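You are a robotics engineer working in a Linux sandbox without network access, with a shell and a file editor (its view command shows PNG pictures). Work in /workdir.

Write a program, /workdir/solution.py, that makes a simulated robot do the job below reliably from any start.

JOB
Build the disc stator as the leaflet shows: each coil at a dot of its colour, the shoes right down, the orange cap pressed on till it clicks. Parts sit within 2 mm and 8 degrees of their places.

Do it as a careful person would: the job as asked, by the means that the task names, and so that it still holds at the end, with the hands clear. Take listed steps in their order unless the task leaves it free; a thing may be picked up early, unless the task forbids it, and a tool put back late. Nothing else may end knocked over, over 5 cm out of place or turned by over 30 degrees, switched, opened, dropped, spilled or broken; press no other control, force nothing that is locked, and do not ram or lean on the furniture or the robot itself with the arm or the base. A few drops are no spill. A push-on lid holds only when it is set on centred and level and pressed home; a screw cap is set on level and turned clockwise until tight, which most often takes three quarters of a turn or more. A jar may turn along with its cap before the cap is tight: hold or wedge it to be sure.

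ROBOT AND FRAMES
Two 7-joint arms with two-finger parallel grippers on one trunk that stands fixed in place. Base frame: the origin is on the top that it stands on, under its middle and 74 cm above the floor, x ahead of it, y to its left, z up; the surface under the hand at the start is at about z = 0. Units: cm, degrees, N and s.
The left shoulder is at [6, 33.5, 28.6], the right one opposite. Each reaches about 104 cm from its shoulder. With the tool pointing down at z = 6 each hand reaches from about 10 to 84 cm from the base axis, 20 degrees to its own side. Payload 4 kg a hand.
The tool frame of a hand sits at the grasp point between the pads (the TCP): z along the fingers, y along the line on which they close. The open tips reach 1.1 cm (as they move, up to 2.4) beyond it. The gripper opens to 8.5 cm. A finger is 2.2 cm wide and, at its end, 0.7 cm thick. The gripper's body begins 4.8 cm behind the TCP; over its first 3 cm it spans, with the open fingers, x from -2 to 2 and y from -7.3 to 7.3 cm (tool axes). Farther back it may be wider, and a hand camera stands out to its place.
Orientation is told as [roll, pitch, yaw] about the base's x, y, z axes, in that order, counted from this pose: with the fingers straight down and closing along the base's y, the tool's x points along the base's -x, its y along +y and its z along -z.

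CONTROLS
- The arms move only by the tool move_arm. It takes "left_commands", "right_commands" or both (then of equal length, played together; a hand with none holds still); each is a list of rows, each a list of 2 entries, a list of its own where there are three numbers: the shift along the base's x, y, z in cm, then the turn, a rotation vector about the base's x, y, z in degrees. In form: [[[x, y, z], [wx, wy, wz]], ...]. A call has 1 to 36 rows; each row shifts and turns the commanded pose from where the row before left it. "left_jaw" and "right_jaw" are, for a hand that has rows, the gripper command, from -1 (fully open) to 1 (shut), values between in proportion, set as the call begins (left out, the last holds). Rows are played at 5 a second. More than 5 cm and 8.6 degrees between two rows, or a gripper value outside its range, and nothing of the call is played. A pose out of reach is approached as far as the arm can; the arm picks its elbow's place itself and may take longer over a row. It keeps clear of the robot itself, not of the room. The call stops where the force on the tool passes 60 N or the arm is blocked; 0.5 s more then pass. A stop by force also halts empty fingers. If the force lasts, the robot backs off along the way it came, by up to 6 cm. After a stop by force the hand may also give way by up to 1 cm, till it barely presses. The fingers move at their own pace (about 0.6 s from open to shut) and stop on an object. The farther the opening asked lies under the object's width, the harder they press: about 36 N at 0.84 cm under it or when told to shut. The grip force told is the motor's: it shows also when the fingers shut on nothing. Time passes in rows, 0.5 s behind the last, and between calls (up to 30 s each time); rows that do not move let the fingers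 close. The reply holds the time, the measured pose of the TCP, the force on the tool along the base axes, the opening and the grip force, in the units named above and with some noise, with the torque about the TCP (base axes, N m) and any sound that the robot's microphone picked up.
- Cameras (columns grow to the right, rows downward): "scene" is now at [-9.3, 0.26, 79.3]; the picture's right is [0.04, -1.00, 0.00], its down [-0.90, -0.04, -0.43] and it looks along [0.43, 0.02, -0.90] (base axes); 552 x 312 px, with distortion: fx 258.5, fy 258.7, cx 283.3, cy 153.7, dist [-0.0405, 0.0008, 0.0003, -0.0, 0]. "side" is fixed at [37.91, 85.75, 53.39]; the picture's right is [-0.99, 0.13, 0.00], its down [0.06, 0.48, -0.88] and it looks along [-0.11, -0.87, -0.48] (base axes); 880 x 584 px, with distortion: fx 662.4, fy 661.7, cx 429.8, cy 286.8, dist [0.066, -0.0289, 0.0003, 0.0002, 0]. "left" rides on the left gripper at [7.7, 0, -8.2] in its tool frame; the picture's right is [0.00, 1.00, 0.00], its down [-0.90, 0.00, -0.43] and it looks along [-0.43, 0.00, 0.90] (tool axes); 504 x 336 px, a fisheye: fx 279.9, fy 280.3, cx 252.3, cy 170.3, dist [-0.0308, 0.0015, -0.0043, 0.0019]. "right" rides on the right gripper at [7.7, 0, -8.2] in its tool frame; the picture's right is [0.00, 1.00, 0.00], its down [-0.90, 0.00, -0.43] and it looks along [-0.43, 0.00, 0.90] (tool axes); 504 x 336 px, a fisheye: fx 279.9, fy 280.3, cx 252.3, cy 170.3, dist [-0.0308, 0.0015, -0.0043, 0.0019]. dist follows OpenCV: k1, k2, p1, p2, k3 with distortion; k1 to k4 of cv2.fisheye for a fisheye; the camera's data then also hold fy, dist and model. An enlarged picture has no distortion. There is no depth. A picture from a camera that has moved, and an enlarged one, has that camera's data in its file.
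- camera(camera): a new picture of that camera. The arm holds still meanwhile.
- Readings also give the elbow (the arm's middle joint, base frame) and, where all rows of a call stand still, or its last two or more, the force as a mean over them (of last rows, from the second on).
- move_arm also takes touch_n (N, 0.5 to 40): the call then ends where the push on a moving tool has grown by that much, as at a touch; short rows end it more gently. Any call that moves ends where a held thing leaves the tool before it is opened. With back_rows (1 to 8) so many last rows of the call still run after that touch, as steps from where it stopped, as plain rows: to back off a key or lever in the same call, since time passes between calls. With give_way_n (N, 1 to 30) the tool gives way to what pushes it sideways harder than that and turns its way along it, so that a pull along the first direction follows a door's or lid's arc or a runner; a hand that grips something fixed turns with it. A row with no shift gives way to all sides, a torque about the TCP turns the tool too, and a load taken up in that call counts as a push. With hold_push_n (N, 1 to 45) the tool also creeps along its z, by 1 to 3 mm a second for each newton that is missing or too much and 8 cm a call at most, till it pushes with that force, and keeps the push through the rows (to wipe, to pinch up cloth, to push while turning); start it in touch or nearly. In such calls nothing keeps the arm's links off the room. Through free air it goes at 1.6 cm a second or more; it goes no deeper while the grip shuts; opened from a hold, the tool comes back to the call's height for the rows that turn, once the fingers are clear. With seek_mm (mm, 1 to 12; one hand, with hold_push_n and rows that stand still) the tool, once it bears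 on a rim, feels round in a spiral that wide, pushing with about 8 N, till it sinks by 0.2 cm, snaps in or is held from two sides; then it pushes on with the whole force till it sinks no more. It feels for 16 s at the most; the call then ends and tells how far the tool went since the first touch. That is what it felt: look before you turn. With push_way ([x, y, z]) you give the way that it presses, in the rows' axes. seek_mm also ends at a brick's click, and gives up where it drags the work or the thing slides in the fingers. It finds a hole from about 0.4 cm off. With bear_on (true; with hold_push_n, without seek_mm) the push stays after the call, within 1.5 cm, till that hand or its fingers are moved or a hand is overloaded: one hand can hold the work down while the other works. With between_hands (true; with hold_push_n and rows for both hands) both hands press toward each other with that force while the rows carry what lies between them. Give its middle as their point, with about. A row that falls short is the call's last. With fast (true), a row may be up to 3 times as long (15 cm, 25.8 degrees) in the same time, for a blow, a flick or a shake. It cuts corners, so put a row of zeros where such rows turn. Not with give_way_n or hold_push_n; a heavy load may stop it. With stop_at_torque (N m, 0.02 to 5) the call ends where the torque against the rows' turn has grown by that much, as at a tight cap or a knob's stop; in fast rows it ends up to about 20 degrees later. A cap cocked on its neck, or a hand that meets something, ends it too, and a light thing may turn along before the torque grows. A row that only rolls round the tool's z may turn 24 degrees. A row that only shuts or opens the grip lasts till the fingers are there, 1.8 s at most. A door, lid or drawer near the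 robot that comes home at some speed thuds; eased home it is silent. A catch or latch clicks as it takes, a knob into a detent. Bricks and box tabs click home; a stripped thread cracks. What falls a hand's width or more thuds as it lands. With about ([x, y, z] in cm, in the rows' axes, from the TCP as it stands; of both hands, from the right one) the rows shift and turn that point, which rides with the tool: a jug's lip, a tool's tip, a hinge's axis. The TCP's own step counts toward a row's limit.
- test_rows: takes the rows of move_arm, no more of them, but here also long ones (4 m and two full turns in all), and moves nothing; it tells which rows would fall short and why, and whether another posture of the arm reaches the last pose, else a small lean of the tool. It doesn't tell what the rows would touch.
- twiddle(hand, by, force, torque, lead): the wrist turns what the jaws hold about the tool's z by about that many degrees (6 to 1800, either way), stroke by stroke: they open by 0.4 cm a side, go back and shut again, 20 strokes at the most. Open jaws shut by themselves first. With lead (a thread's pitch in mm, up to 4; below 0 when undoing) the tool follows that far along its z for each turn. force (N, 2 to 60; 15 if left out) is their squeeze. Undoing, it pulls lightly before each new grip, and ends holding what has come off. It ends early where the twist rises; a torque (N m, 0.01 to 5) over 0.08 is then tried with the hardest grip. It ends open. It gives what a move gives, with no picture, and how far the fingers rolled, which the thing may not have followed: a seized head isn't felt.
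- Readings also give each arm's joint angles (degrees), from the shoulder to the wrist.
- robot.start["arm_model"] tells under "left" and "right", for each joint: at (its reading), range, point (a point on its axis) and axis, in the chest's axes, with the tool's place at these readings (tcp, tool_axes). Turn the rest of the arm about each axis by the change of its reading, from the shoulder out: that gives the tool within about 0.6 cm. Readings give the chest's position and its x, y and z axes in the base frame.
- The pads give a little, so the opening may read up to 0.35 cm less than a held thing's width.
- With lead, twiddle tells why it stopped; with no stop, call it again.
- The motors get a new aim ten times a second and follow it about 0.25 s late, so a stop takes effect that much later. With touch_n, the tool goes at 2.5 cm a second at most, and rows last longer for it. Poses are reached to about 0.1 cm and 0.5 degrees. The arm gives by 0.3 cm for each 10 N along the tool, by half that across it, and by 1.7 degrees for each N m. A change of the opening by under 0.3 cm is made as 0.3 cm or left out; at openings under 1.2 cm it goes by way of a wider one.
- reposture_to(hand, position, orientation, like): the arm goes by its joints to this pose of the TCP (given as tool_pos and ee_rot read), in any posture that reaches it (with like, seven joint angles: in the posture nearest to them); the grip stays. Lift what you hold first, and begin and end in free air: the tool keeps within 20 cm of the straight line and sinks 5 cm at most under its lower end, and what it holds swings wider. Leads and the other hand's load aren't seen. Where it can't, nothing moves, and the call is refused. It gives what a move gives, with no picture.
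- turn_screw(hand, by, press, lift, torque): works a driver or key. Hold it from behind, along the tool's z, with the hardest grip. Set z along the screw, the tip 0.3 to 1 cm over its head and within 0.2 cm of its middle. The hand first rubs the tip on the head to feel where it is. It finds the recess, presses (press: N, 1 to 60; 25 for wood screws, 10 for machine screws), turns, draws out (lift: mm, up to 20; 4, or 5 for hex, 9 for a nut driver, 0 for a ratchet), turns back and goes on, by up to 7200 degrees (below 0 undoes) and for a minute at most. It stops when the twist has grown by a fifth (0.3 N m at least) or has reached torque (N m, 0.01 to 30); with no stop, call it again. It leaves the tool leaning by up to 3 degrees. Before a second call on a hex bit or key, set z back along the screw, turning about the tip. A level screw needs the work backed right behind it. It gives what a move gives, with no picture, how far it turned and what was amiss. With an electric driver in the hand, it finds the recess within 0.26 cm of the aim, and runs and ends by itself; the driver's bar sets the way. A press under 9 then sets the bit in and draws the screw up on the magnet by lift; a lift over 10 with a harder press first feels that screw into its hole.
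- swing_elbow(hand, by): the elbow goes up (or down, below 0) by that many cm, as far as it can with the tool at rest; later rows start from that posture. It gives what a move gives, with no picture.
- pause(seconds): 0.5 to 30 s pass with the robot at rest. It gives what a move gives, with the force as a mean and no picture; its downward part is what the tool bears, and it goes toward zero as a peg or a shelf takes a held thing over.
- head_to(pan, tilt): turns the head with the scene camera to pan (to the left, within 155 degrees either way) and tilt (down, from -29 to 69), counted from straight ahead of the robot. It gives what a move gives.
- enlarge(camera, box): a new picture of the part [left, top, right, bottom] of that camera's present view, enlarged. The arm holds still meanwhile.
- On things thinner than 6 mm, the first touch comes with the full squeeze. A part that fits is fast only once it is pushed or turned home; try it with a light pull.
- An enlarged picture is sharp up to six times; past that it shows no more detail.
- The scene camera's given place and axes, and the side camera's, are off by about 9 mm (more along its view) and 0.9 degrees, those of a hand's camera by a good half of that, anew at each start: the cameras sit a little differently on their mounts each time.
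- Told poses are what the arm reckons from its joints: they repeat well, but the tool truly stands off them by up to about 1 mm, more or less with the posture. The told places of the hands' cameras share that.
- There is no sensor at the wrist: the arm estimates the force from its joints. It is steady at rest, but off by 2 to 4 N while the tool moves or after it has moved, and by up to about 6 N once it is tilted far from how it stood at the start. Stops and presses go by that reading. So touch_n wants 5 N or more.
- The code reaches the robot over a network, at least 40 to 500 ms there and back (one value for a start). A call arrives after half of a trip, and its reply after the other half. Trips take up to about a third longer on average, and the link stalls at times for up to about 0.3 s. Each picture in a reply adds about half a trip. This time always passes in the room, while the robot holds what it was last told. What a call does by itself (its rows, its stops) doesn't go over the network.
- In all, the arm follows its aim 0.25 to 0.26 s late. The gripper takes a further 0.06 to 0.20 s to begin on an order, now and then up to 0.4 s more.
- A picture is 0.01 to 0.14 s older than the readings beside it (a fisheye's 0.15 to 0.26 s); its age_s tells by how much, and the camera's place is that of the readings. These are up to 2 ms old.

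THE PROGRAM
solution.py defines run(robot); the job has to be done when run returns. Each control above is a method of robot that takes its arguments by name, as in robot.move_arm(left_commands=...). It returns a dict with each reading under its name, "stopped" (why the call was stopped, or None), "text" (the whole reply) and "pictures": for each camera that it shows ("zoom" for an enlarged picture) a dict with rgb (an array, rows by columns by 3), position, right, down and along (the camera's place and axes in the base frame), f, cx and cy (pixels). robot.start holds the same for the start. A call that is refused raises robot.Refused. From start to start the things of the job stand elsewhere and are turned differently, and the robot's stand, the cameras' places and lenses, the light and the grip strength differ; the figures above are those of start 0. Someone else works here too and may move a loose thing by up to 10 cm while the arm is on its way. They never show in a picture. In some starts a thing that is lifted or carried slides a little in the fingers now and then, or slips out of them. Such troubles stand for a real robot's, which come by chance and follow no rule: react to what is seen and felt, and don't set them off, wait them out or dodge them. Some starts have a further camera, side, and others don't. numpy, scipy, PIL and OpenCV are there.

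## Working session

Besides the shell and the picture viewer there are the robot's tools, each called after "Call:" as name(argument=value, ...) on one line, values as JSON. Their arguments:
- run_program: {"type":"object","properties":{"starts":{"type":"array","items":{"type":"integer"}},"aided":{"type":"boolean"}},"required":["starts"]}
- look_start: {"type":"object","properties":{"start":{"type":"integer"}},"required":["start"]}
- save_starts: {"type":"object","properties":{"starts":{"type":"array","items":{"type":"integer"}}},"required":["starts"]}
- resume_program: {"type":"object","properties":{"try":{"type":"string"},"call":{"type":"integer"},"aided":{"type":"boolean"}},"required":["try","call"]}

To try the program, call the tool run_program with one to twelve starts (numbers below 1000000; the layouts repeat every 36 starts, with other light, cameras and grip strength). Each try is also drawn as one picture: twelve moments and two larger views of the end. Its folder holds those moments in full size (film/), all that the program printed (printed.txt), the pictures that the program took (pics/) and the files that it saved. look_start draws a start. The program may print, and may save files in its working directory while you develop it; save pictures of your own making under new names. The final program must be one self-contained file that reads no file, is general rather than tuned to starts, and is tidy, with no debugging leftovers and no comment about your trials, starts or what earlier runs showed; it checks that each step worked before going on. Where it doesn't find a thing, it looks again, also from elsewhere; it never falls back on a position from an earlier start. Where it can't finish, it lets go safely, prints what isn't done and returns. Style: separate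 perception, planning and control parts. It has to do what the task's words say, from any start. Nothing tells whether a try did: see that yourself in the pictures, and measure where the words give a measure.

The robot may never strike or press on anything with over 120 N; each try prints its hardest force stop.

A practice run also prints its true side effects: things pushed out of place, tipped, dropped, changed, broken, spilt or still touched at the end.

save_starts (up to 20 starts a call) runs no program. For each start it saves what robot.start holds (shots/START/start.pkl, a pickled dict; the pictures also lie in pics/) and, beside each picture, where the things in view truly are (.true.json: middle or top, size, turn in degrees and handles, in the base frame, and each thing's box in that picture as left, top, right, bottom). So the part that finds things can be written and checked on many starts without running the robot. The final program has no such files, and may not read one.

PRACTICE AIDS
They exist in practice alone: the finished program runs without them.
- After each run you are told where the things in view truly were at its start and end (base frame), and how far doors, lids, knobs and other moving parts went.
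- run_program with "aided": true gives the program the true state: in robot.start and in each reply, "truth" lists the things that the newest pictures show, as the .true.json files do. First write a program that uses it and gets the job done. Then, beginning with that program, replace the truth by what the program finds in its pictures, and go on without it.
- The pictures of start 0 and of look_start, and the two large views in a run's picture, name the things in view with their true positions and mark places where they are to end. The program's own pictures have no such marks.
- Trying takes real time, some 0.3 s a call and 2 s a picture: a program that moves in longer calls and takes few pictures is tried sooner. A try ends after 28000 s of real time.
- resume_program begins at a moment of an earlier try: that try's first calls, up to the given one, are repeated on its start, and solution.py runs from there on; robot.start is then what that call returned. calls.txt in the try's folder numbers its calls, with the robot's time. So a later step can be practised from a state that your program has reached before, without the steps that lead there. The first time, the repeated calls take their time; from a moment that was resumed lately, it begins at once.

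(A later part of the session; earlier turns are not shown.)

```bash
    d=[t for t in T if 'disc' in t['name']][0]; v=View(st['pictures']['scene'])
    D=matches(v,DISC,np.array(d['centre']),5)[0]; sh=(np.array(d['centre'])-D.middle)*(1,1,0)
    b.nest=Thing(NEST,Thing(NEST,shifted(n,sh)).levelled([0])); b.yoke=Thing(YOKE,b.nest.pose@flat_pose(0,0,0,17)); b.leaflet=Thing(LEAFLET,shifted(lf,sh))
    P=[t for t in T if t['centre'][2]==1.3 and 'shoe' in t['name'] and t['yaw']%45==0]
    # tray: snap to pockets
    R=turn(Z,P[0]['yaw']); C=np.array([t['centre'] for t in P])*(1,1,0); cands=[C[0]-R@(x,y,0) for x in(-2.55,3.45) for y in(-5.5,0,5.5)]
    ok=[c for c in cands if (np.abs((C-c)@R)[:,:2]<(4,6)).all()]
    b.tray=Thing(TRAY,make_pose(min(ok,key=lambda c:distance(c,shifted(tr,sh))),R)); b.dots=COIL_COLOURS*2
    for t in T:
        if t['name'] in SHAPES and SHAPES[t['name']] in PARTS:
            s=SHAPES[t['name']]; Rr=turn(Z,t['yaw'])@turn(Y,t['tilt']); b.loose.append(Thing(s,s.lying(Rr,*t['centre'][:2],t['foot_top_z'][0] if not t['tilt'] else 0)))
    return job
if __name__=='__main__':
  for i in map(int,sys.argv[1:]):
    job=world(i); b=job.bench; out=[]; t0=time.time(); job.mover.hand='left'
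    for shapes in STEPS:
        while b.known(shapes):
            th=job.planner.choose(b.known(shapes)); p=job.planner.plan(th)
            if p is None: out.append(f'!!{th.shape.name[:4]}{th.middle[:2].round(0)}'); b.loose.remove(th); continue
            b.loose.remove(th); b.vacated.append(th.middle); job.mover.hand=p.hand
            if p.seats: b.built.append(Thing(th.shape,inverse(b.yoke.pose)@p.goal)); out.append(p.hand[0])
            else: b.loose.append(Thing(th.shape,p.goal)); out.append(f'<{p.hand[0]} {th.shape.name[:4]} {th.middle[0]:.0f},{th.middle[1]:.0f} l{180-tilt_of(p.grasp):.0f} c{p.cost:.0f}>')
            if len(out)>30: break
    print(i,b.yoke.pose[:2,3].round(0),''.join(out),'%.0fs'%(time.time()-t0),flush=True)
E
cp /tmp/p1.py dev/p1.py; (python3 dev/p1.py $(seq 0 2 35) > /tmp/a.txt 2>&1 &) ; sleep 1; python3 dev/p1.py $(seq 1 2 35) > /tmp/b.txt 2>&1; sleep 10; sort -n /tmp/a.txt /tmp/b.txt
```

```text
0 [29.  3.] llll<l red  13,-6 l16 c17>l<l blue 14,-26 l16 c26>l<l yell 18,-40 l16 c18>lrrrr<r pole 31,35 l8 c16>r<r pole 16,40 l16 c23>rrr 5s
1 [24. 17.] <l insu 35,34 l8 c63>rrrrl<l red  10,-1 l32 c40>r<l yell 12,-11 l0 c2>r<r pole 26,50 l32 c40>r<r pole 26,44 l24 c32>r<r pole 26,39 l8 c21>r<l pole 12,54 l24 c27>r<r pole 20,44 l16 c38>r<r pole 20,39 l8 c30>rrr 9s
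2 [24. 17.] <l insu 35,34 l8 c63>rrrrrl<l red  11,5 l16 c17>rl<l pole 26,44 l24 c39>r<r pole 26,39 l8 c20>r<r pole 11,53 l40 c48>r<r pole 20,44 l16 c38>r<r pole 20,39 l8 c30>r<l conn 13,-20 l8 c13>rr 11s
3 [53. -6.] llrr<r blue 77,-19 l8 c22>r<r red  82,-6 l24 c35>r<r yell 86,-13 l24 c27>rrrrrllll 5s
4 [53. -6.] <l insu 36,5 l48 c121>llrr<r blue 86,-17 l24 c56>r<r red  72,-4 l8 c36>r<r yell 85,-6 l24 c64>r!!pole[20. -4.]!!pole[26. -4.]!!pole[31. -4.]!!pole[ 16. -15.]!!pole[ 26. -10.]!!pole[ 31. -10.]rl 8s
5 [29. 22.] <l insu 42,38 l0 c51>rrrrrl<l blue 18,-8 l0 c1>rlll<l pole 31,44 l8 c30>r<r pole 25,50 l32 c39>r<r pole 25,44 l16 c28>rlr 12s
6 [29.  2.] llllr<l yell 10,-21 l8 c10>l<r blue 13,-39 l48 c47>rrrrr<r pole 31,35 l8 c16>r<r pole 19,34 l8 c17>r<l conn 17,-30 l8 c14>ll 6s
7 [29. 22.] <l insu 40,38 l8 c48>rrrrrl<l yell 15,2 l8 c20>rll<l pole 31,44 l8 c30>r<r pole 14,40 l32 c42>r<r pole 25,50 l32 c39>r<r pole 25,44 l16 c28>rrr 8s
8 [ 33. -20.] lrrrrr<l red  25,-37 l8 c11>llll<l pole 11,4 l16 c35>l<l pole 4,-9 l8 c9>l<l pole 11,-4 l16 c25>lrr 5s
9 [30. 12.] rrrrrllrr<r pole 31,45 l24 c32>r<r pole 31,40 l16 c24>r<l pole 20,46 l32 c43>l<r pole 25,40 l8 c23>rrr 4s
10 [29. 12.] rrrrr<r red  9,3 l40 c45>r<l blue 11,-22 l8 c19>rrr<r pole 31,45 l24 c32>r<r pole 31,40 l16 c24>r<r pole 12,46 l32 c48>r<r pole 25,40 l8 c23>rll 6s
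11 [29. 17.] lllrrlll<l pole 31,44 l8 c30>l<l pole 31,39 l16 c34>l<l pole 7,41 l48 c59>r<r pole 25,44 l24 c32>r<r pole 25,39 l8 c18>rrr 5s
12 [29. 22.] <l insu 40,38 l8 c40>rrrrrr<r yell 9,4 l32 c30>rll<l pole 31,44 l8 c30>r!!pole[24. 61.]<r pole 25,50 l32 c39>r<r pole 25,44 l16 c28>rrr 5s
13 [29. 22.] <l insu 40,38 l8 c46>rrrr<r red  9,8 l16 c16>r<r yell 19,-1 l8 c18>r<r blue 13,-1 l16 c17>rll<l pole 31,44 l8 c30>r<l pole 8,56 l16 c24>r<r pole 25,50 l32 c39>r<r pole 25,44 l16 c28>rrr 7s
14 [30. 23.] <l insu 42,42 l8 c40>rrrrrr<r blue 13,-5 l16 c25>rll<l pole 31,44 l8 c30>r<r pole 12,49 l32 c35>r<r pole 25,50 l32 c39>r<r pole 25,44 l16 c28>rrr 8s
15 [53. -6.] llrr<r blue 84,-14 l24 c27>r<r yell 87,-1 l32 c37>r<r blue 70,0 l8 c20>rrrrrl<l pole 20,-15 l0 c15>lr<l lock 85,12 l24 c26>l 5s
16 [29. 17.] llrrrrll<l pole 31,44 l8 c30>r<r pole 31,39 l16 c24>r<l pole 16,55 l24 c27>r<r pole 25,44 l24 c31>r<r pole 25,39 l8 c18>rll 6s
17 [47.  6.] lllrr<r blue 5,9 l8 c19>r<r yell 10,0 l32 c30>rlll<l pole 80,4 l24 c31>l<l pole 74,4 l8 c18>l<l pole 74,10 l8 c16>lll 5s
18 [29. 12.] rrrrrllrr<r pole 31,45 l24 c32>r<r pole 31,40 l16 c24>r<r pole 18,53 l32 c46>r<r pole 25,40 l8 c23>rrr 5s
19 [29. 17.] llrrrr<r red  9,7 l16 c24>rl<l pole 31,44 l8 c30>r<r pole 31,39 l16 c24>r<l pole 4,45 l40 c52>r<r pole 25,44 l24 c31>r<r pole 25,39 l8 c18>rrr 6s
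20 [24. 17.] <l insu 35,34 l8 c50>rrrl<l red  20,-9 l0 c1>r<r yell 14,1 l8 c13>r<l blue 13,-12 l0 c2>r<r pole 26,50 l32 c38>r<r pole 26,44 l24 c30>r<r pole 26,39 l8 c19>r<r pole 18,56 l40 c55>r<r pole 20,44 l16 c37>r<r pole 20,39 l8 c29>rrr 8s
21 [29. 22.] <l insu 40,38 l8 c32>rrrrrr<l yell 23,-17 l0 c1>rlll<l pole 31,44 l8 c30>r<r pole 25,50 l32 c39>r<r pole 25,44 l16 c28>rrr 5s
22 [46.  6.] lllrrr<l yell 9,-8 l8 c9>lll<l pole 80,4 l24 c31>l<l pole 74,4 l8 c18>l<l pole 80,10 l16 c24>l<l pole 74,10 l8 c16>lll 4s
23 [53. -6.] !!insu[37.  7.]lr<r yell 77,-17 l8 c38>r<r blue 91,-24 l32 c52>r<r red  73,-7 l8 c30>r<r yell 81,-5 l32 c52>r!!pole[20. -4.]!!pole[26. -4.]!!pole[31. -4.]<l pole 11,-13 l16 c49>r!!pole[ 26. -10.]!!pole[ 31. -10.]rl 4s
24 [29. 11.] rrrrrllrr<r pole 31,45 l24 c31>r<r pole 31,40 l16 c23>r<l pole 24,51 l16 c41>r<r pole 25,40 l8 c22>rrr 4s
25 [30. 17.] llrrrr<l blue 9,-19 l8 c9>rll<l pole 31,44 l8 c30>r<r pole 31,39 l16 c24>r<r pole 25,44 l24 c31>r<r pole 25,39 l8 c18>rrr 4s
26 [53. -6.] llrr<r blue 94,-8 l40 c56>r<r red  79,4 l24 c36>r<r yell 78,-8 l16 c19>rrrrrl<l pole 24,-16 l0 c28>lr<r lock 73,5 l16 c17>r 6s
27 [29.  2.] llllr<r red  14,-4 l16 c17>r<l blue 18,-35 l8 c22>lrrrrl<l pole 21,46 l24 c30>llr 4s
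28 [29. 22.] <l insu 40,38 l8 c44>rrrrrr<l blue 31,-22 l0 c1>rlll<l pole 31,44 l8 c30>r<r pole 25,50 l32 c39>r<r pole 25,44 l16 c28>rrr 7s
29 [29. 12.] rrrrrl<l red  12,6 l16 c18>lrr<l pole 29,50 l16 c33>l<l pole 31,40 l16 c34>l<l pole 15,39 l48 c51>l<r pole 25,40 l8 c23>rr<r lock 57,-6 l16 c15>r 7s
30 [30. 22.] <l insu 40,38 l8 c66>rrrrrrlll<l pole 31,44 l8 c30>r<r pole 16,49 l32 c34>r<r pole 25,50 l32 c39>r<r pole 25,44 l16 c28>rrr 8s
31 [19. 12.] rrll<l red  8,-8 l8 c18>r<r yell 15,-1 l8 c16>r<l blue 8,-23 l16 c26>r<r pole 21,45 l24 c39>r<r pole 21,40 l8 c26>r<r pole 21,34 l16 c23>r<r pole 15,45 l24 c51>r<r pole 15,40 l32 c50>r<r pole 15,34 l24 c40>r<r conn 31,-20 l8 c18>rr 11s
32 [29. 17.] lrrrr<r red  11,7 l0 c16>r<r blue 10,-6 l24 c27>rll<l pole 31,44 l8 c30>r<r pole 31,39 l16 c23>r<r pole 25,44 l24 c31>r<r pole 25,39 l8 c18>rrr 7s
33 [53. -6.] lrrr<r blue 84,-16 l24 c36>r<r red  77,-15 l8 c16>r<r yell 81,9 l32 c43>rrrrrllrl 5s
34 [29. 17.] lrrrr<r yell 15,-2 l8 c16>r<l blue 6,-9 l8 c18>rl<l pole 31,44 l8 c30>r<r pole 31,39 l16 c24>r<l pole 16,52 l24 c25>r<r pole 25,44 l24 c32>r<r pole 25,39 l8 c18>rrr 8s
35 [24. 22.] <l insu 35,38 l8 c49>rrrrrr<l blue 7,-9 l8 c9>rl<l pole 26,50 l16 c30>r<r pole 26,44 l16 c30>r<l pole 24,64 l8 c12>r<r pole 20,50 l32 c47>r<r pole 20,44 l16 c33>r<l conn 24,-23 l0 c6>rr 9s
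```

```bash
cd /workdir && ls -la . src dev runs | head -100 && wc -l src/*.py && cat build.sh
```

```text
.:
total 120
drwxr-xr-x  8 agent agent  4096 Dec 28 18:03 .
drwxr-xr-x 22 root  root   4096 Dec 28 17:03 ..
-rwxr-xr-x  1 agent agent   311 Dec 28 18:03 build.sh
drwxr-xr-x  2 agent agent  4096 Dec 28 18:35 dev
-rw-r--r--  1 agent agent  1004 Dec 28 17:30 lib_dev.py
drwxr-xr-x  2 agent agent  4096 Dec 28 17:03 pics
drwxr-xr-x 11 agent agent  4096 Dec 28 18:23 runs
drwxr-xr-x 38 agent agent  4096 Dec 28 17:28 shots
-rw-r--r--  1 agent agent 75240 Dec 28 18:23 solution.py
drwxr-xr-x  2 agent agent  4096 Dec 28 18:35 src
drwxr-xr-x  3 agent agent  4096 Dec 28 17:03 start0

dev:
total 168
drwxr-xr-x 2 agent agent  4096 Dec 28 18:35 .
drwxr-xr-x 8 agent agent  4096 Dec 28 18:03 ..
-rw-r--r-- 1 agent agent  2877 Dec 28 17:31 base.py
-rw-r--r-- 1 agent agent  1379 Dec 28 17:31 e1.py
-rw-r--r-- 1 agent agent  1551 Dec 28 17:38 e2.py
-rw-r--r-- 1 agent agent  1576 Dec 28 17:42 e3.py
-rw-r--r-- 1 agent agent  1912 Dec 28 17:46 e4.py
-rw-r--r-- 1 agent agent  1868 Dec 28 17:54 e5.py
-rw-r--r-- 1 agent agent   418 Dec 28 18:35 ed.py
-rw-r--r-- 1 agent agent  4445 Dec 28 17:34 fit.py
-rw-r--r-- 1 agent agent  1171 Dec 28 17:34 g1.py
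-rw-r--r-- 1 agent agent  2066 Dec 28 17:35 g2.py
-rw-r--r-- 1 agent agent  2663 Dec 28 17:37 g3.py
-rw-r--r-- 1 agent agent   786 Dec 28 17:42 g4.py
-rw-r--r-- 1 agent agent  5719 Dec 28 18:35 hook.py
-rw-r--r-- 1 agent agent  1149 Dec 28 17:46 k1.py
-rw-r--r-- 1 agent agent  2781 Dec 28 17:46 kin.py
-rw-r--r-- 1 agent agent  2154 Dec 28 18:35 p1.py
-rw-r--r-- 1 agent agent 82942 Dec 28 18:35 sol.py
-rw-r--r-- 1 agent agent  2764 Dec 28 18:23 t.py

runs:
total 44
drwxr-xr-x 11 agent agent 4096 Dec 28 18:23 .
drwxr-xr-x  8 agent agent 4096 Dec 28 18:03 ..
drwxr-xr-x  4 agent agent 4096 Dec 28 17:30 003_start0
drwxr-xr-x  4 agent agent 4096 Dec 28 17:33 004_start0
drwxr-xr-x  4 agent agent 4096 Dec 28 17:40 005_start0
drwxr-xr-x  4 agent agent 4096 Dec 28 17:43 006_start0
drwxr-xr-x  4 agent agent 4096 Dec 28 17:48 007_start0
drwxr-xr-x  4 agent agent 4096 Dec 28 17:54 008_start12
drwxr-xr-x  4 agent agent 4096 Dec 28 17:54 008_start13
drwxr-xr-x  4 agent agent 4096 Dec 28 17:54 008_start26
drwxr-xr-x  4 agent agent 4096 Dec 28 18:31 009_start0

src:
total 100
drwxr-xr-x 2 agent agent  4096 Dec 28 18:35 .
drwxr-xr-x 8 agent agent  4096 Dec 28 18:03 ..
-rw-r--r-- 1 agent agent  3130 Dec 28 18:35 s0_geometry.py
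-rw-r--r-- 1 agent agent 11611 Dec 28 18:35 s1_shapes.py
-rw-r--r-- 1 agent agent 12016 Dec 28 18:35 s2_vision.py
-rw-r--r-- 1 agent agent  6831 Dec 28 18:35 s3_finding.py
-rw-r--r-- 1 agent agent 15273 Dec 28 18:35 s4_planning.py
-rw-r--r-- 1 agent agent 10049 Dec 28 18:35 s5_control.py
-rw-r--r-- 1 agent agent  3698 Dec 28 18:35 s6_bench.py
-rw-r--r-- 1 agent agent 11908 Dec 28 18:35 s7_scout.py
-rw-r--r-- 1 agent agent  8426 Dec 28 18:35 s8_job.py
  100 src/s0_geometry.py
  251 src/s1_shapes.py
  235 src/s2_vision.py
  134 src/s3_finding.py
  295 src/s4_planning.py
  223 src/s5_control.py
   77 src/s6_bench.py
  212 src/s7_scout.py
  190 src/s8_job.py
 1717 total
#!/bin/bash
# build.sh        -> final solution.py ; build.sh dev [file...] -> with dev hooks appended
cd /workdir
cat src/s*.py > /tmp/sol.py
cp /tmp/sol.py dev/sol.py
if [ "$1" = dev ]; then shift; for f in "$@"; do printf '\n\n' >> /tmp/sol.py; cat dev/$f >> /tmp/sol.py; done; fi
cp /tmp/sol.py solution.py
```

```bash
cd /workdir && cat src/s0*.py src/s1*.py
```

```text
"""Builds the disc stator: disc, six coils, six pole shoes, connection ring, lock cap.

The parts are found with the head and hand cameras and measured by fitting their
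outlines to the pictures. Each is taken from above, aligned with the yoke in one
picture that shows both, lowered by touch and checked. A part that lies badly is
first stood upright on a free spot. Units are cm, degrees and N; poses are 4 x 4.
"""
import contextlib
import itertools
from dataclasses import dataclass

import cv2
import numpy as np
from scipy.optimize import least_squares
from scipy.spatial.transform import Rotation

# =============================================================================
# Geometry
# =============================================================================

X, Y, Z = np.eye(3)
TOOL_DOWN = np.diag([-1.0, 1.0, -1.0])
HANDS = ("left", "right")


def turn(axis, degrees):
    """Rotation matrices about a unit axis, for one angle or an array of them."""
    angle = np.radians(np.asarray(degrees, float))[..., None, None]
    k = np.cross(np.eye(3), np.asarray(axis, float))
    return np.eye(3) + np.sin(angle) * k + (1 - np.cos(angle)) * (k @ k)


def spin(vector):
    """Rotation matrices of rotation vectors."""
    return Rotation.from_rotvec(vector, degrees=True).as_matrix()


def spin_of(rotation):
    """Rotation vectors of rotation matrices."""
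    return Rotation.from_matrix(rotation).as_rotvec(degrees=True)


def make_pose(position=(0, 0, 0), rotation=np.eye(3)):
    position = np.asarray(position, float)
    pose = np.zeros(np.broadcast_shapes(position.shape[:-1], rotation.shape[:-2]) + (4, 4))
    pose[..., :3, :3], pose[..., :3, 3], pose[..., 3, 3] = rotation, position, 1
    return pose


def flat_pose(x, y, z=0.0, yaw=0.0):
    return make_pose((x, y, z), turn(Z, yaw))


def shifted(pose, shift):
    """The pose moved along the base axes."""
    return make_pose(pose[..., :3, 3] + shift, pose[..., :3, :3])


def inverse(pose):
    return np.linalg.inv(pose)


def carry(pose, points):
    """Points given in the pose's frame, told in the frame around it."""
    return points @ np.swapaxes(pose[..., :3, :3], -1, -2) + pose[..., None, :3, 3]


def unit(vector):
    return vector / np.maximum(np.linalg.norm(vector, axis=-1, keepdims=True), 1e-9)


def wrap(degrees):
    return (degrees + 180) % 360 - 180


def yaw_of(pose):
    return np.degrees(np.arctan2(pose[..., 1, 0], pose[..., 0, 0]))


def tilt_of(pose):
    return np.degrees(np.arccos(np.clip(pose[..., 2, 2], -1, 1)))


def distance(a, b):
    """Distance between two poses or points, seen from above."""
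    a, b = (np.asarray(v)[:2, 3] if np.ndim(v) == 2 else np.asarray(v)[:2] for v in (a, b))
    return float(np.linalg.norm(a - b))


def angle_between(a, b):
    return float(np.linalg.norm(spin_of(a[:3, :3] @ b[:3, :3].T)))


def grid(reach, step):
    """Level shifts that cover a round patch."""
    line = np.arange(-np.floor(reach / step), np.floor(reach / step) + 1) * step
    shifts = np.array([(x, y, 0.0) for x in line for y in line])
    return shifts[np.linalg.norm(shifts, axis=1) <= reach + 1e-6]


# =============================================================================
# The things of the job
# =============================================================================

FLANK = 24.0            # slant of the flanks of teeth, coils and shoes
TOOTH_RADIUS = 4.2
TOOTH_TOP = 3.87
POST_TOP = 5.3
PLATE_TOP = 1.4
DOT_RADIUS = 6.6
TRAY_TOP = 1.6
TRAY_FLOOR = 0.4
SLOTS = [flat_pose(0, 0, 0, 60 * k) @ flat_pose(TOOTH_RADIUS, 0) for k in range(6)]
COIL_COLOURS = ("red", "yellow", "blue")


def circle(radius, corners=24):
    return radius * turn(Z, np.arange(corners) * 360 / corners)[:, :2, 0]


def oblong(half_x, half_y):
    return np.array([(1, -1), (1, 1), (-1, 1), (-1, -1)]) * (half_x, half_y)


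def wedge(half_depth, half_width, corner):
    """A trapezoid with round corners and its wide side toward +x."""
    slant = np.radians(FLANK)
    outline = []
    for x, first, last, count in ((1, 0, 90 + FLANK, 6), (-1, 90 + FLANK, 180, 4)):
        x *= half_depth - corner
        y = half_width + x * np.tan(slant) - corner / np.cos(slant)
        outline.append((x, y) + corner * turn(Z, np.linspace(first, last, count))[:, :2, 0])
    half = np.vstack(outline)
    return np.vstack([half, half[::-1] * (1, -1)])


def placed(outline, pose):
    return outline @ pose[:2, :2].T + pose[:2, 3]


def along_outline(outline, step):
    """Evenly spread points of a counter-clockwise outline, and its outward normals there."""
    sides = np.roll(outline, -1, 0) - outline
    ends = np.cumsum(np.linalg.norm(sides, axis=1))
    count = max(8, round(ends[-1] / step))
    at = (np.arange(count) + 0.5) * ends[-1] / count
    k = np.searchsorted(ends, at)
    way = unit(sides[k])
    return outline[k] + sides[k] - way * (ends[k] - at)[:, None], way[:, ::-1] * (1, -1)


def clip_rays(normals, offsets, start, way):
    """The stretch of each ray start + t * way that lies behind all the planes."""
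    room, rate = offsets - start @ normals.T, way @ normals.T
    t = room / np.where(np.abs(rate) < 1e-9, 1e-9, rate)
    return np.where(rate < -1e-9, t, -np.inf).max(-1), np.where(rate < -1e-9, np.inf, t).min(-1)


def walls(outline):
    normals = unit(np.roll(outline, -1, 0) - outline)[:, ::-1] * (1, -1)
    return normals, (normals * outline).sum(1)


@dataclass
class Prism:
    """An upright block with a convex outline and convex holes."""
    outline: np.ndarray
    bottom: float
    top: float
    holes: tuple = ()
    foot: bool = True       # whether its lower edges show
    head: bool = True       # whether its upper edges show
    bevel: float = 0.0

    def edges(self, step):
        """Rows of: point, normal of the wall, normal of the level face that meets it."""
        rims = []
        for shows, z, up in ((self.head, self.top, 1), (self.foot, self.bottom, -1)):
            if shows:
                rims.append((self.outline, 1, z - self.bevel * (up > 0), up))
                rims += [(hole, -1, z, up) for hole in self.holes]
        for outline, outward, z, up in rims:
            for point, normal in zip(*along_outline(outline, step)):
                yield (*point, z), (*(outward * normal), 0), (0, 0, up)

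    def blocks(self, start, way):
        """Whether rays of unit direction run through its material."""
        near, far = clip_rays(*walls(self.outline), start[..., :2], way[..., :2])
        heights = np.array([self.top - self.bevel, -self.bottom])
        low, high = clip_rays(np.array([Z, -Z]), heights, start, way)
        near, far = np.maximum(np.maximum(near, low), 0), np.minimum(far, high)
        depth = far - near
        for hole in self.holes:
            low, high = clip_rays(*walls(hole), start[..., :2], way[..., :2])
            depth = depth - np.maximum(np.minimum(far, high) - np.maximum(near, low), 0)
        return depth > 0.02


@dataclass(eq=False)
class Shape:
    """A rigid thing; its frame stands under its middle when it is upright."""
    name: str
    paint: str
    prisms: list
    step: float = 0.25              # spacing of the edge points
    period: float = 360.0           # the turn after which it looks the same; 0 if round
    marks: tuple = ()               # flat outlines, each with its height
    topples: tuple = ()             # other ways to lie: (direction, angle) of the tilt
    pinch: float = 0.0              # height down to which the finger tips take it

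    def __post_init__(self):
        rows = [row for prism in self.prisms for row in prism.edges(self.step)]
        for outline, z in self.marks:
            rows += [((*p, z), (*n, 0), (0, 0, 0)) for p, n in zip(*along_outline(outline, self.step / 2))]
        self.points, self.wall, self.level = np.array(rows, float).transpose(1, 0, 2)
        self.tangents = np.cross(Z, self.wall)
        self.corners = np.array([(*c, z) for p in self.prisms for c in p.outline for z in (p.bottom, p.top)])
        self.half = np.abs(self.corners).max(0)[:2]
        self.height = self.corners[:, 2].max()
        self.middle = Z * self.height / 2
        self.radius = np.linalg.norm(self.corners - self.middle, axis=1).max()

    def blocks(self, start, way):
        return np.any([prism.blocks(start, way) for prism in self.prisms], axis=0)

    def edge_weights(self, eye):
        """How plainly each edge point shows from eyes in its own frame: 0 hidden, 1 on its contour."""
        way = unit(eye[..., None, :] - self.points)
        wall, level = (way * self.wall).sum(-1) > 0, (way * self.level).sum(-1) > 0
        weights = np.where(wall & level, 0.4, 1.0) * (wall | level)
        weights[..., self.level[:, 2] == 0] = 1.0
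        return weights * ~self.blocks(np.broadcast_to(self.points, way.shape), way)

    def lying(self, rotation, x, y, floor=0.0):
        """Its poses with these rotations, on a floor, with its middle over a point."""
        low = (self.corners @ np.swapaxes(rotation, -1, -2))[..., 2].min(-1)
        position = (x, y, floor) - (rotation @ self.middle) * (1, 1, 0) - low[..., None] * Z
        return make_pose(position, rotation)

    def rests(self, toppled):
        """The rotations in which it can rest, finely enough for a first match."""
        step = min(12.0, 36.0 / self.radius)
        rests = [turn(Z, np.arange(0, max(self.period, 1), step))]
        for direction, angle in self.topples if toppled else ():
            yaws = np.arange(0, 360 if self.period or angle < 180 else 1, 15.0)
            rests.append(turn(Z, yaws) @ turn(turn(Z, direction) @ Y, angle))
        return np.concatenate(rests)


SHOE_PLATE = wedge(1.34, 1.77, 0.95)
SIDES = (0, 90 + FLANK, 180, 270 - FLANK)

YOKE = Shape("yoke", "plain", [
    Prism(circle(6.98, 48), 0.6, PLATE_TOP, foot=False),
    Prism(circle(0.955), PLATE_TOP, POST_TOP, foot=False, bevel=0.08),
    *[Prism(placed(wedge(0.89, 1.277, 0.52), slot), PLATE_TOP, TOOTH_TOP,
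            (placed(wedge(0.533, 0.888, 0.18), slot),), foot=False) for slot in SLOTS]],
    step=0.4, period=60,
    marks=[(circle(0.375) + DOT_RADIUS * slot[:2, 0], PLATE_TOP) for slot in SLOTS])
NEST = Shape("nest", "plain", [Prism(oblong(7.85, 8.7), 0, 0.6, foot=False)], step=1.0, period=180,
             marks=[(circle(6.98, 48), PLATE_TOP)])
COVER = Shape("stator's room", "plain", [Prism(circle(7.5), 0, 4.0)], step=5)
TRAY = Shape("tray", "plain", [Prism(oblong(5.7, 8.4), 0, TRAY_TOP), Prism(oblong(5.7, 9.9), 0, TRAY_FLOOR)],
             step=1.0, marks=[(SHOE_PLATE + (x, y), 2.1) for x in (-2.55, 3.45) for y in (-5.5, 0, 5.5)])
DISC = Shape("insulating disc", "plain", [
    Prism(circle(6.05, 48), 0, 0.25, [placed(wedge(0.933, 1.326, 0.563), slot) for slot in SLOTS], foot=False),
    Prism(circle(1.49), 0.25, 1.4, (circle(0.985),), foot=False)], step=0.4, period=60, pinch=0.55)
COILS = {colour: Shape(f"{colour} coil", colour, [
    Prism(wedge(1.6, 2.078, 1.25), 0, 2.2, (wedge(0.968, 1.387, 0.624),))],
    topples=[(side, 90) for side in SIDES], pinch=1.25) for colour in COIL_COLOURS}
SHOE = Shape("pole shoe", "plain", [
    Prism(SHOE_PLATE, 1.2, 1.8, bevel=0.07), Prism(wedge(0.46, 0.8, 0.15), 0, 1.2, head=False)],
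    topples=[(side, 52) for side in SIDES] + [(0, 180)], pinch=1.32)
RING = Shape("connection ring", "green", [
    Prism(circle(2.4), 0, 0.25, (circle(1.0),), foot=False),
    Prism(circle(1.41), 0.25, 1.3, (circle(1.0),), foot=False)],
    period=0, topples=[(0, 135), (0, 180)], pinch=0.6)
CAP = Shape("lock cap", "orange", [
    Prism(circle(1.43), 0, 1.2, (circle(0.97),), head=False), Prism(circle(1.43), 1.2, 1.5, foot=False, bevel=0.08)],
    step=0.2, period=0, topples=[(0, 90), (0, 180)], pinch=0.6)
PARTS = [DISC, *COILS.values(), SHOE, RING, CAP]
NEEDED = {DISC: 1, **dict.fromkeys(COILS.values(), 2), SHOE: 6, RING: 1, CAP: 1}

# The leaflet is a board that leans back from its lower edge, with its face toward -x.
LEAFLET = Shape("leaflet", "plain", [Prism(oblong(15.8, 21.0), -0.3, 0, foot=False)], step=1.5)
LEAFLET_LEAN = make_pose(rotation=turn(Y, -57.0)) @ flat_pose(15.8, 0)


@dataclass(eq=False)
class Thing:
    shape: Shape
    pose: np.ndarray
    score: float = 1.0      # how well the pictures bore it out
    doubt: float = 0.0      # how far off its place may be
    evidence: float = 0.0   # the score, weighed by how much of it showed
    setbacks: int = 0       # how often the hand has come for it

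    @property
    def middle(self):
        return carry(self.pose, self.shape.middle[None])[0]

    @property
    def upright(self):
        return tilt_of(self.pose) < 8

    def levelled(self, floors):
        """Its pose, set level on the nearest floor if it stands upright."""
        if not self.upright:
            return self.pose
        low = self.middle[2] - self.shape.height / 2
        floor = min(floors, key=lambda z: abs(z - low))
        return flat_pose(*self.middle[:2], floor if abs(floor - low) < 0.35 else low, yaw_of(self.pose))

    def hides(self, points, eye):
        local = inverse(self.pose)
        points, eye = carry(local, points), carry(local, eye[None])
        return self.shape.blocks(points, unit(eye - points))


# =============================================================================
# The hand
# =============================================================================

CAMERA = np.array([7.7, 0.0, -8.2])     # in the tool's frame
HALF_FINGER = 1.1
FINGER = Shape("finger", "plain", [     # from the middle of its tip's inner edge, outward along +y
    Prism(oblong(1.2, 0.42) + (0, 0.37), -3.9, 0.05), Prism(oblong(0.9, 0.7) + (0, 0.7), -3.9, -0.5),
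    Prism(oblong(2.0, 2.0) + (0, 1.7), -10, -3.6)], step=2)


def finger_reach(opening):
    """How far the finger tips stand beyond the tool's point."""
    return np.sqrt(5.715 ** 2 - (opening / 2 - 0.63) ** 2) - 3.295


def fingers(tool, opening):
    tip = make_pose((0, opening / 2, finger_reach(opening)))
    return [Thing(FINGER, tool @ flat_pose(0, 0, 0, yaw) @ tip) for yaw in (0, 180)]


def hand_balls(opening):
    """Balls (x, y, z, radius) in the tool's frame that cover the hand and the wrist."""
    y, tip = opening / 2, finger_reach(max(opening - 1.4, 0))
    finger = [(x, y + 0.35, tip - 0.35, 0.35) for x in (-0.75, 0, 0.75)]
    finger += [(x, y + 0.65, tip - back, 0.7) for x in (-0.4, 0.4) for back in (1.3, 2.4, 3.5)]
    finger += [(0, y + 1.6, tip - 5.2, 1.9), (0, 3.4 + 0.21 * opening, -5.5, 2.2), (0, 2.5, -7.5, 3.0)]
    body = [(0, 0, -z, 4.4) for z in (11, 16, 21, 26, 31)]
    body += [(8.3, 0, -9.4, 2.1), (5.5, 0, -11, 2.0), (4.6, 0, -15.5, 3.2), (-3.8, 0, -9.2, 2.5)]
    return np.vstack([finger, np.array(finger) * (1, -1, 1, 1), body])
```

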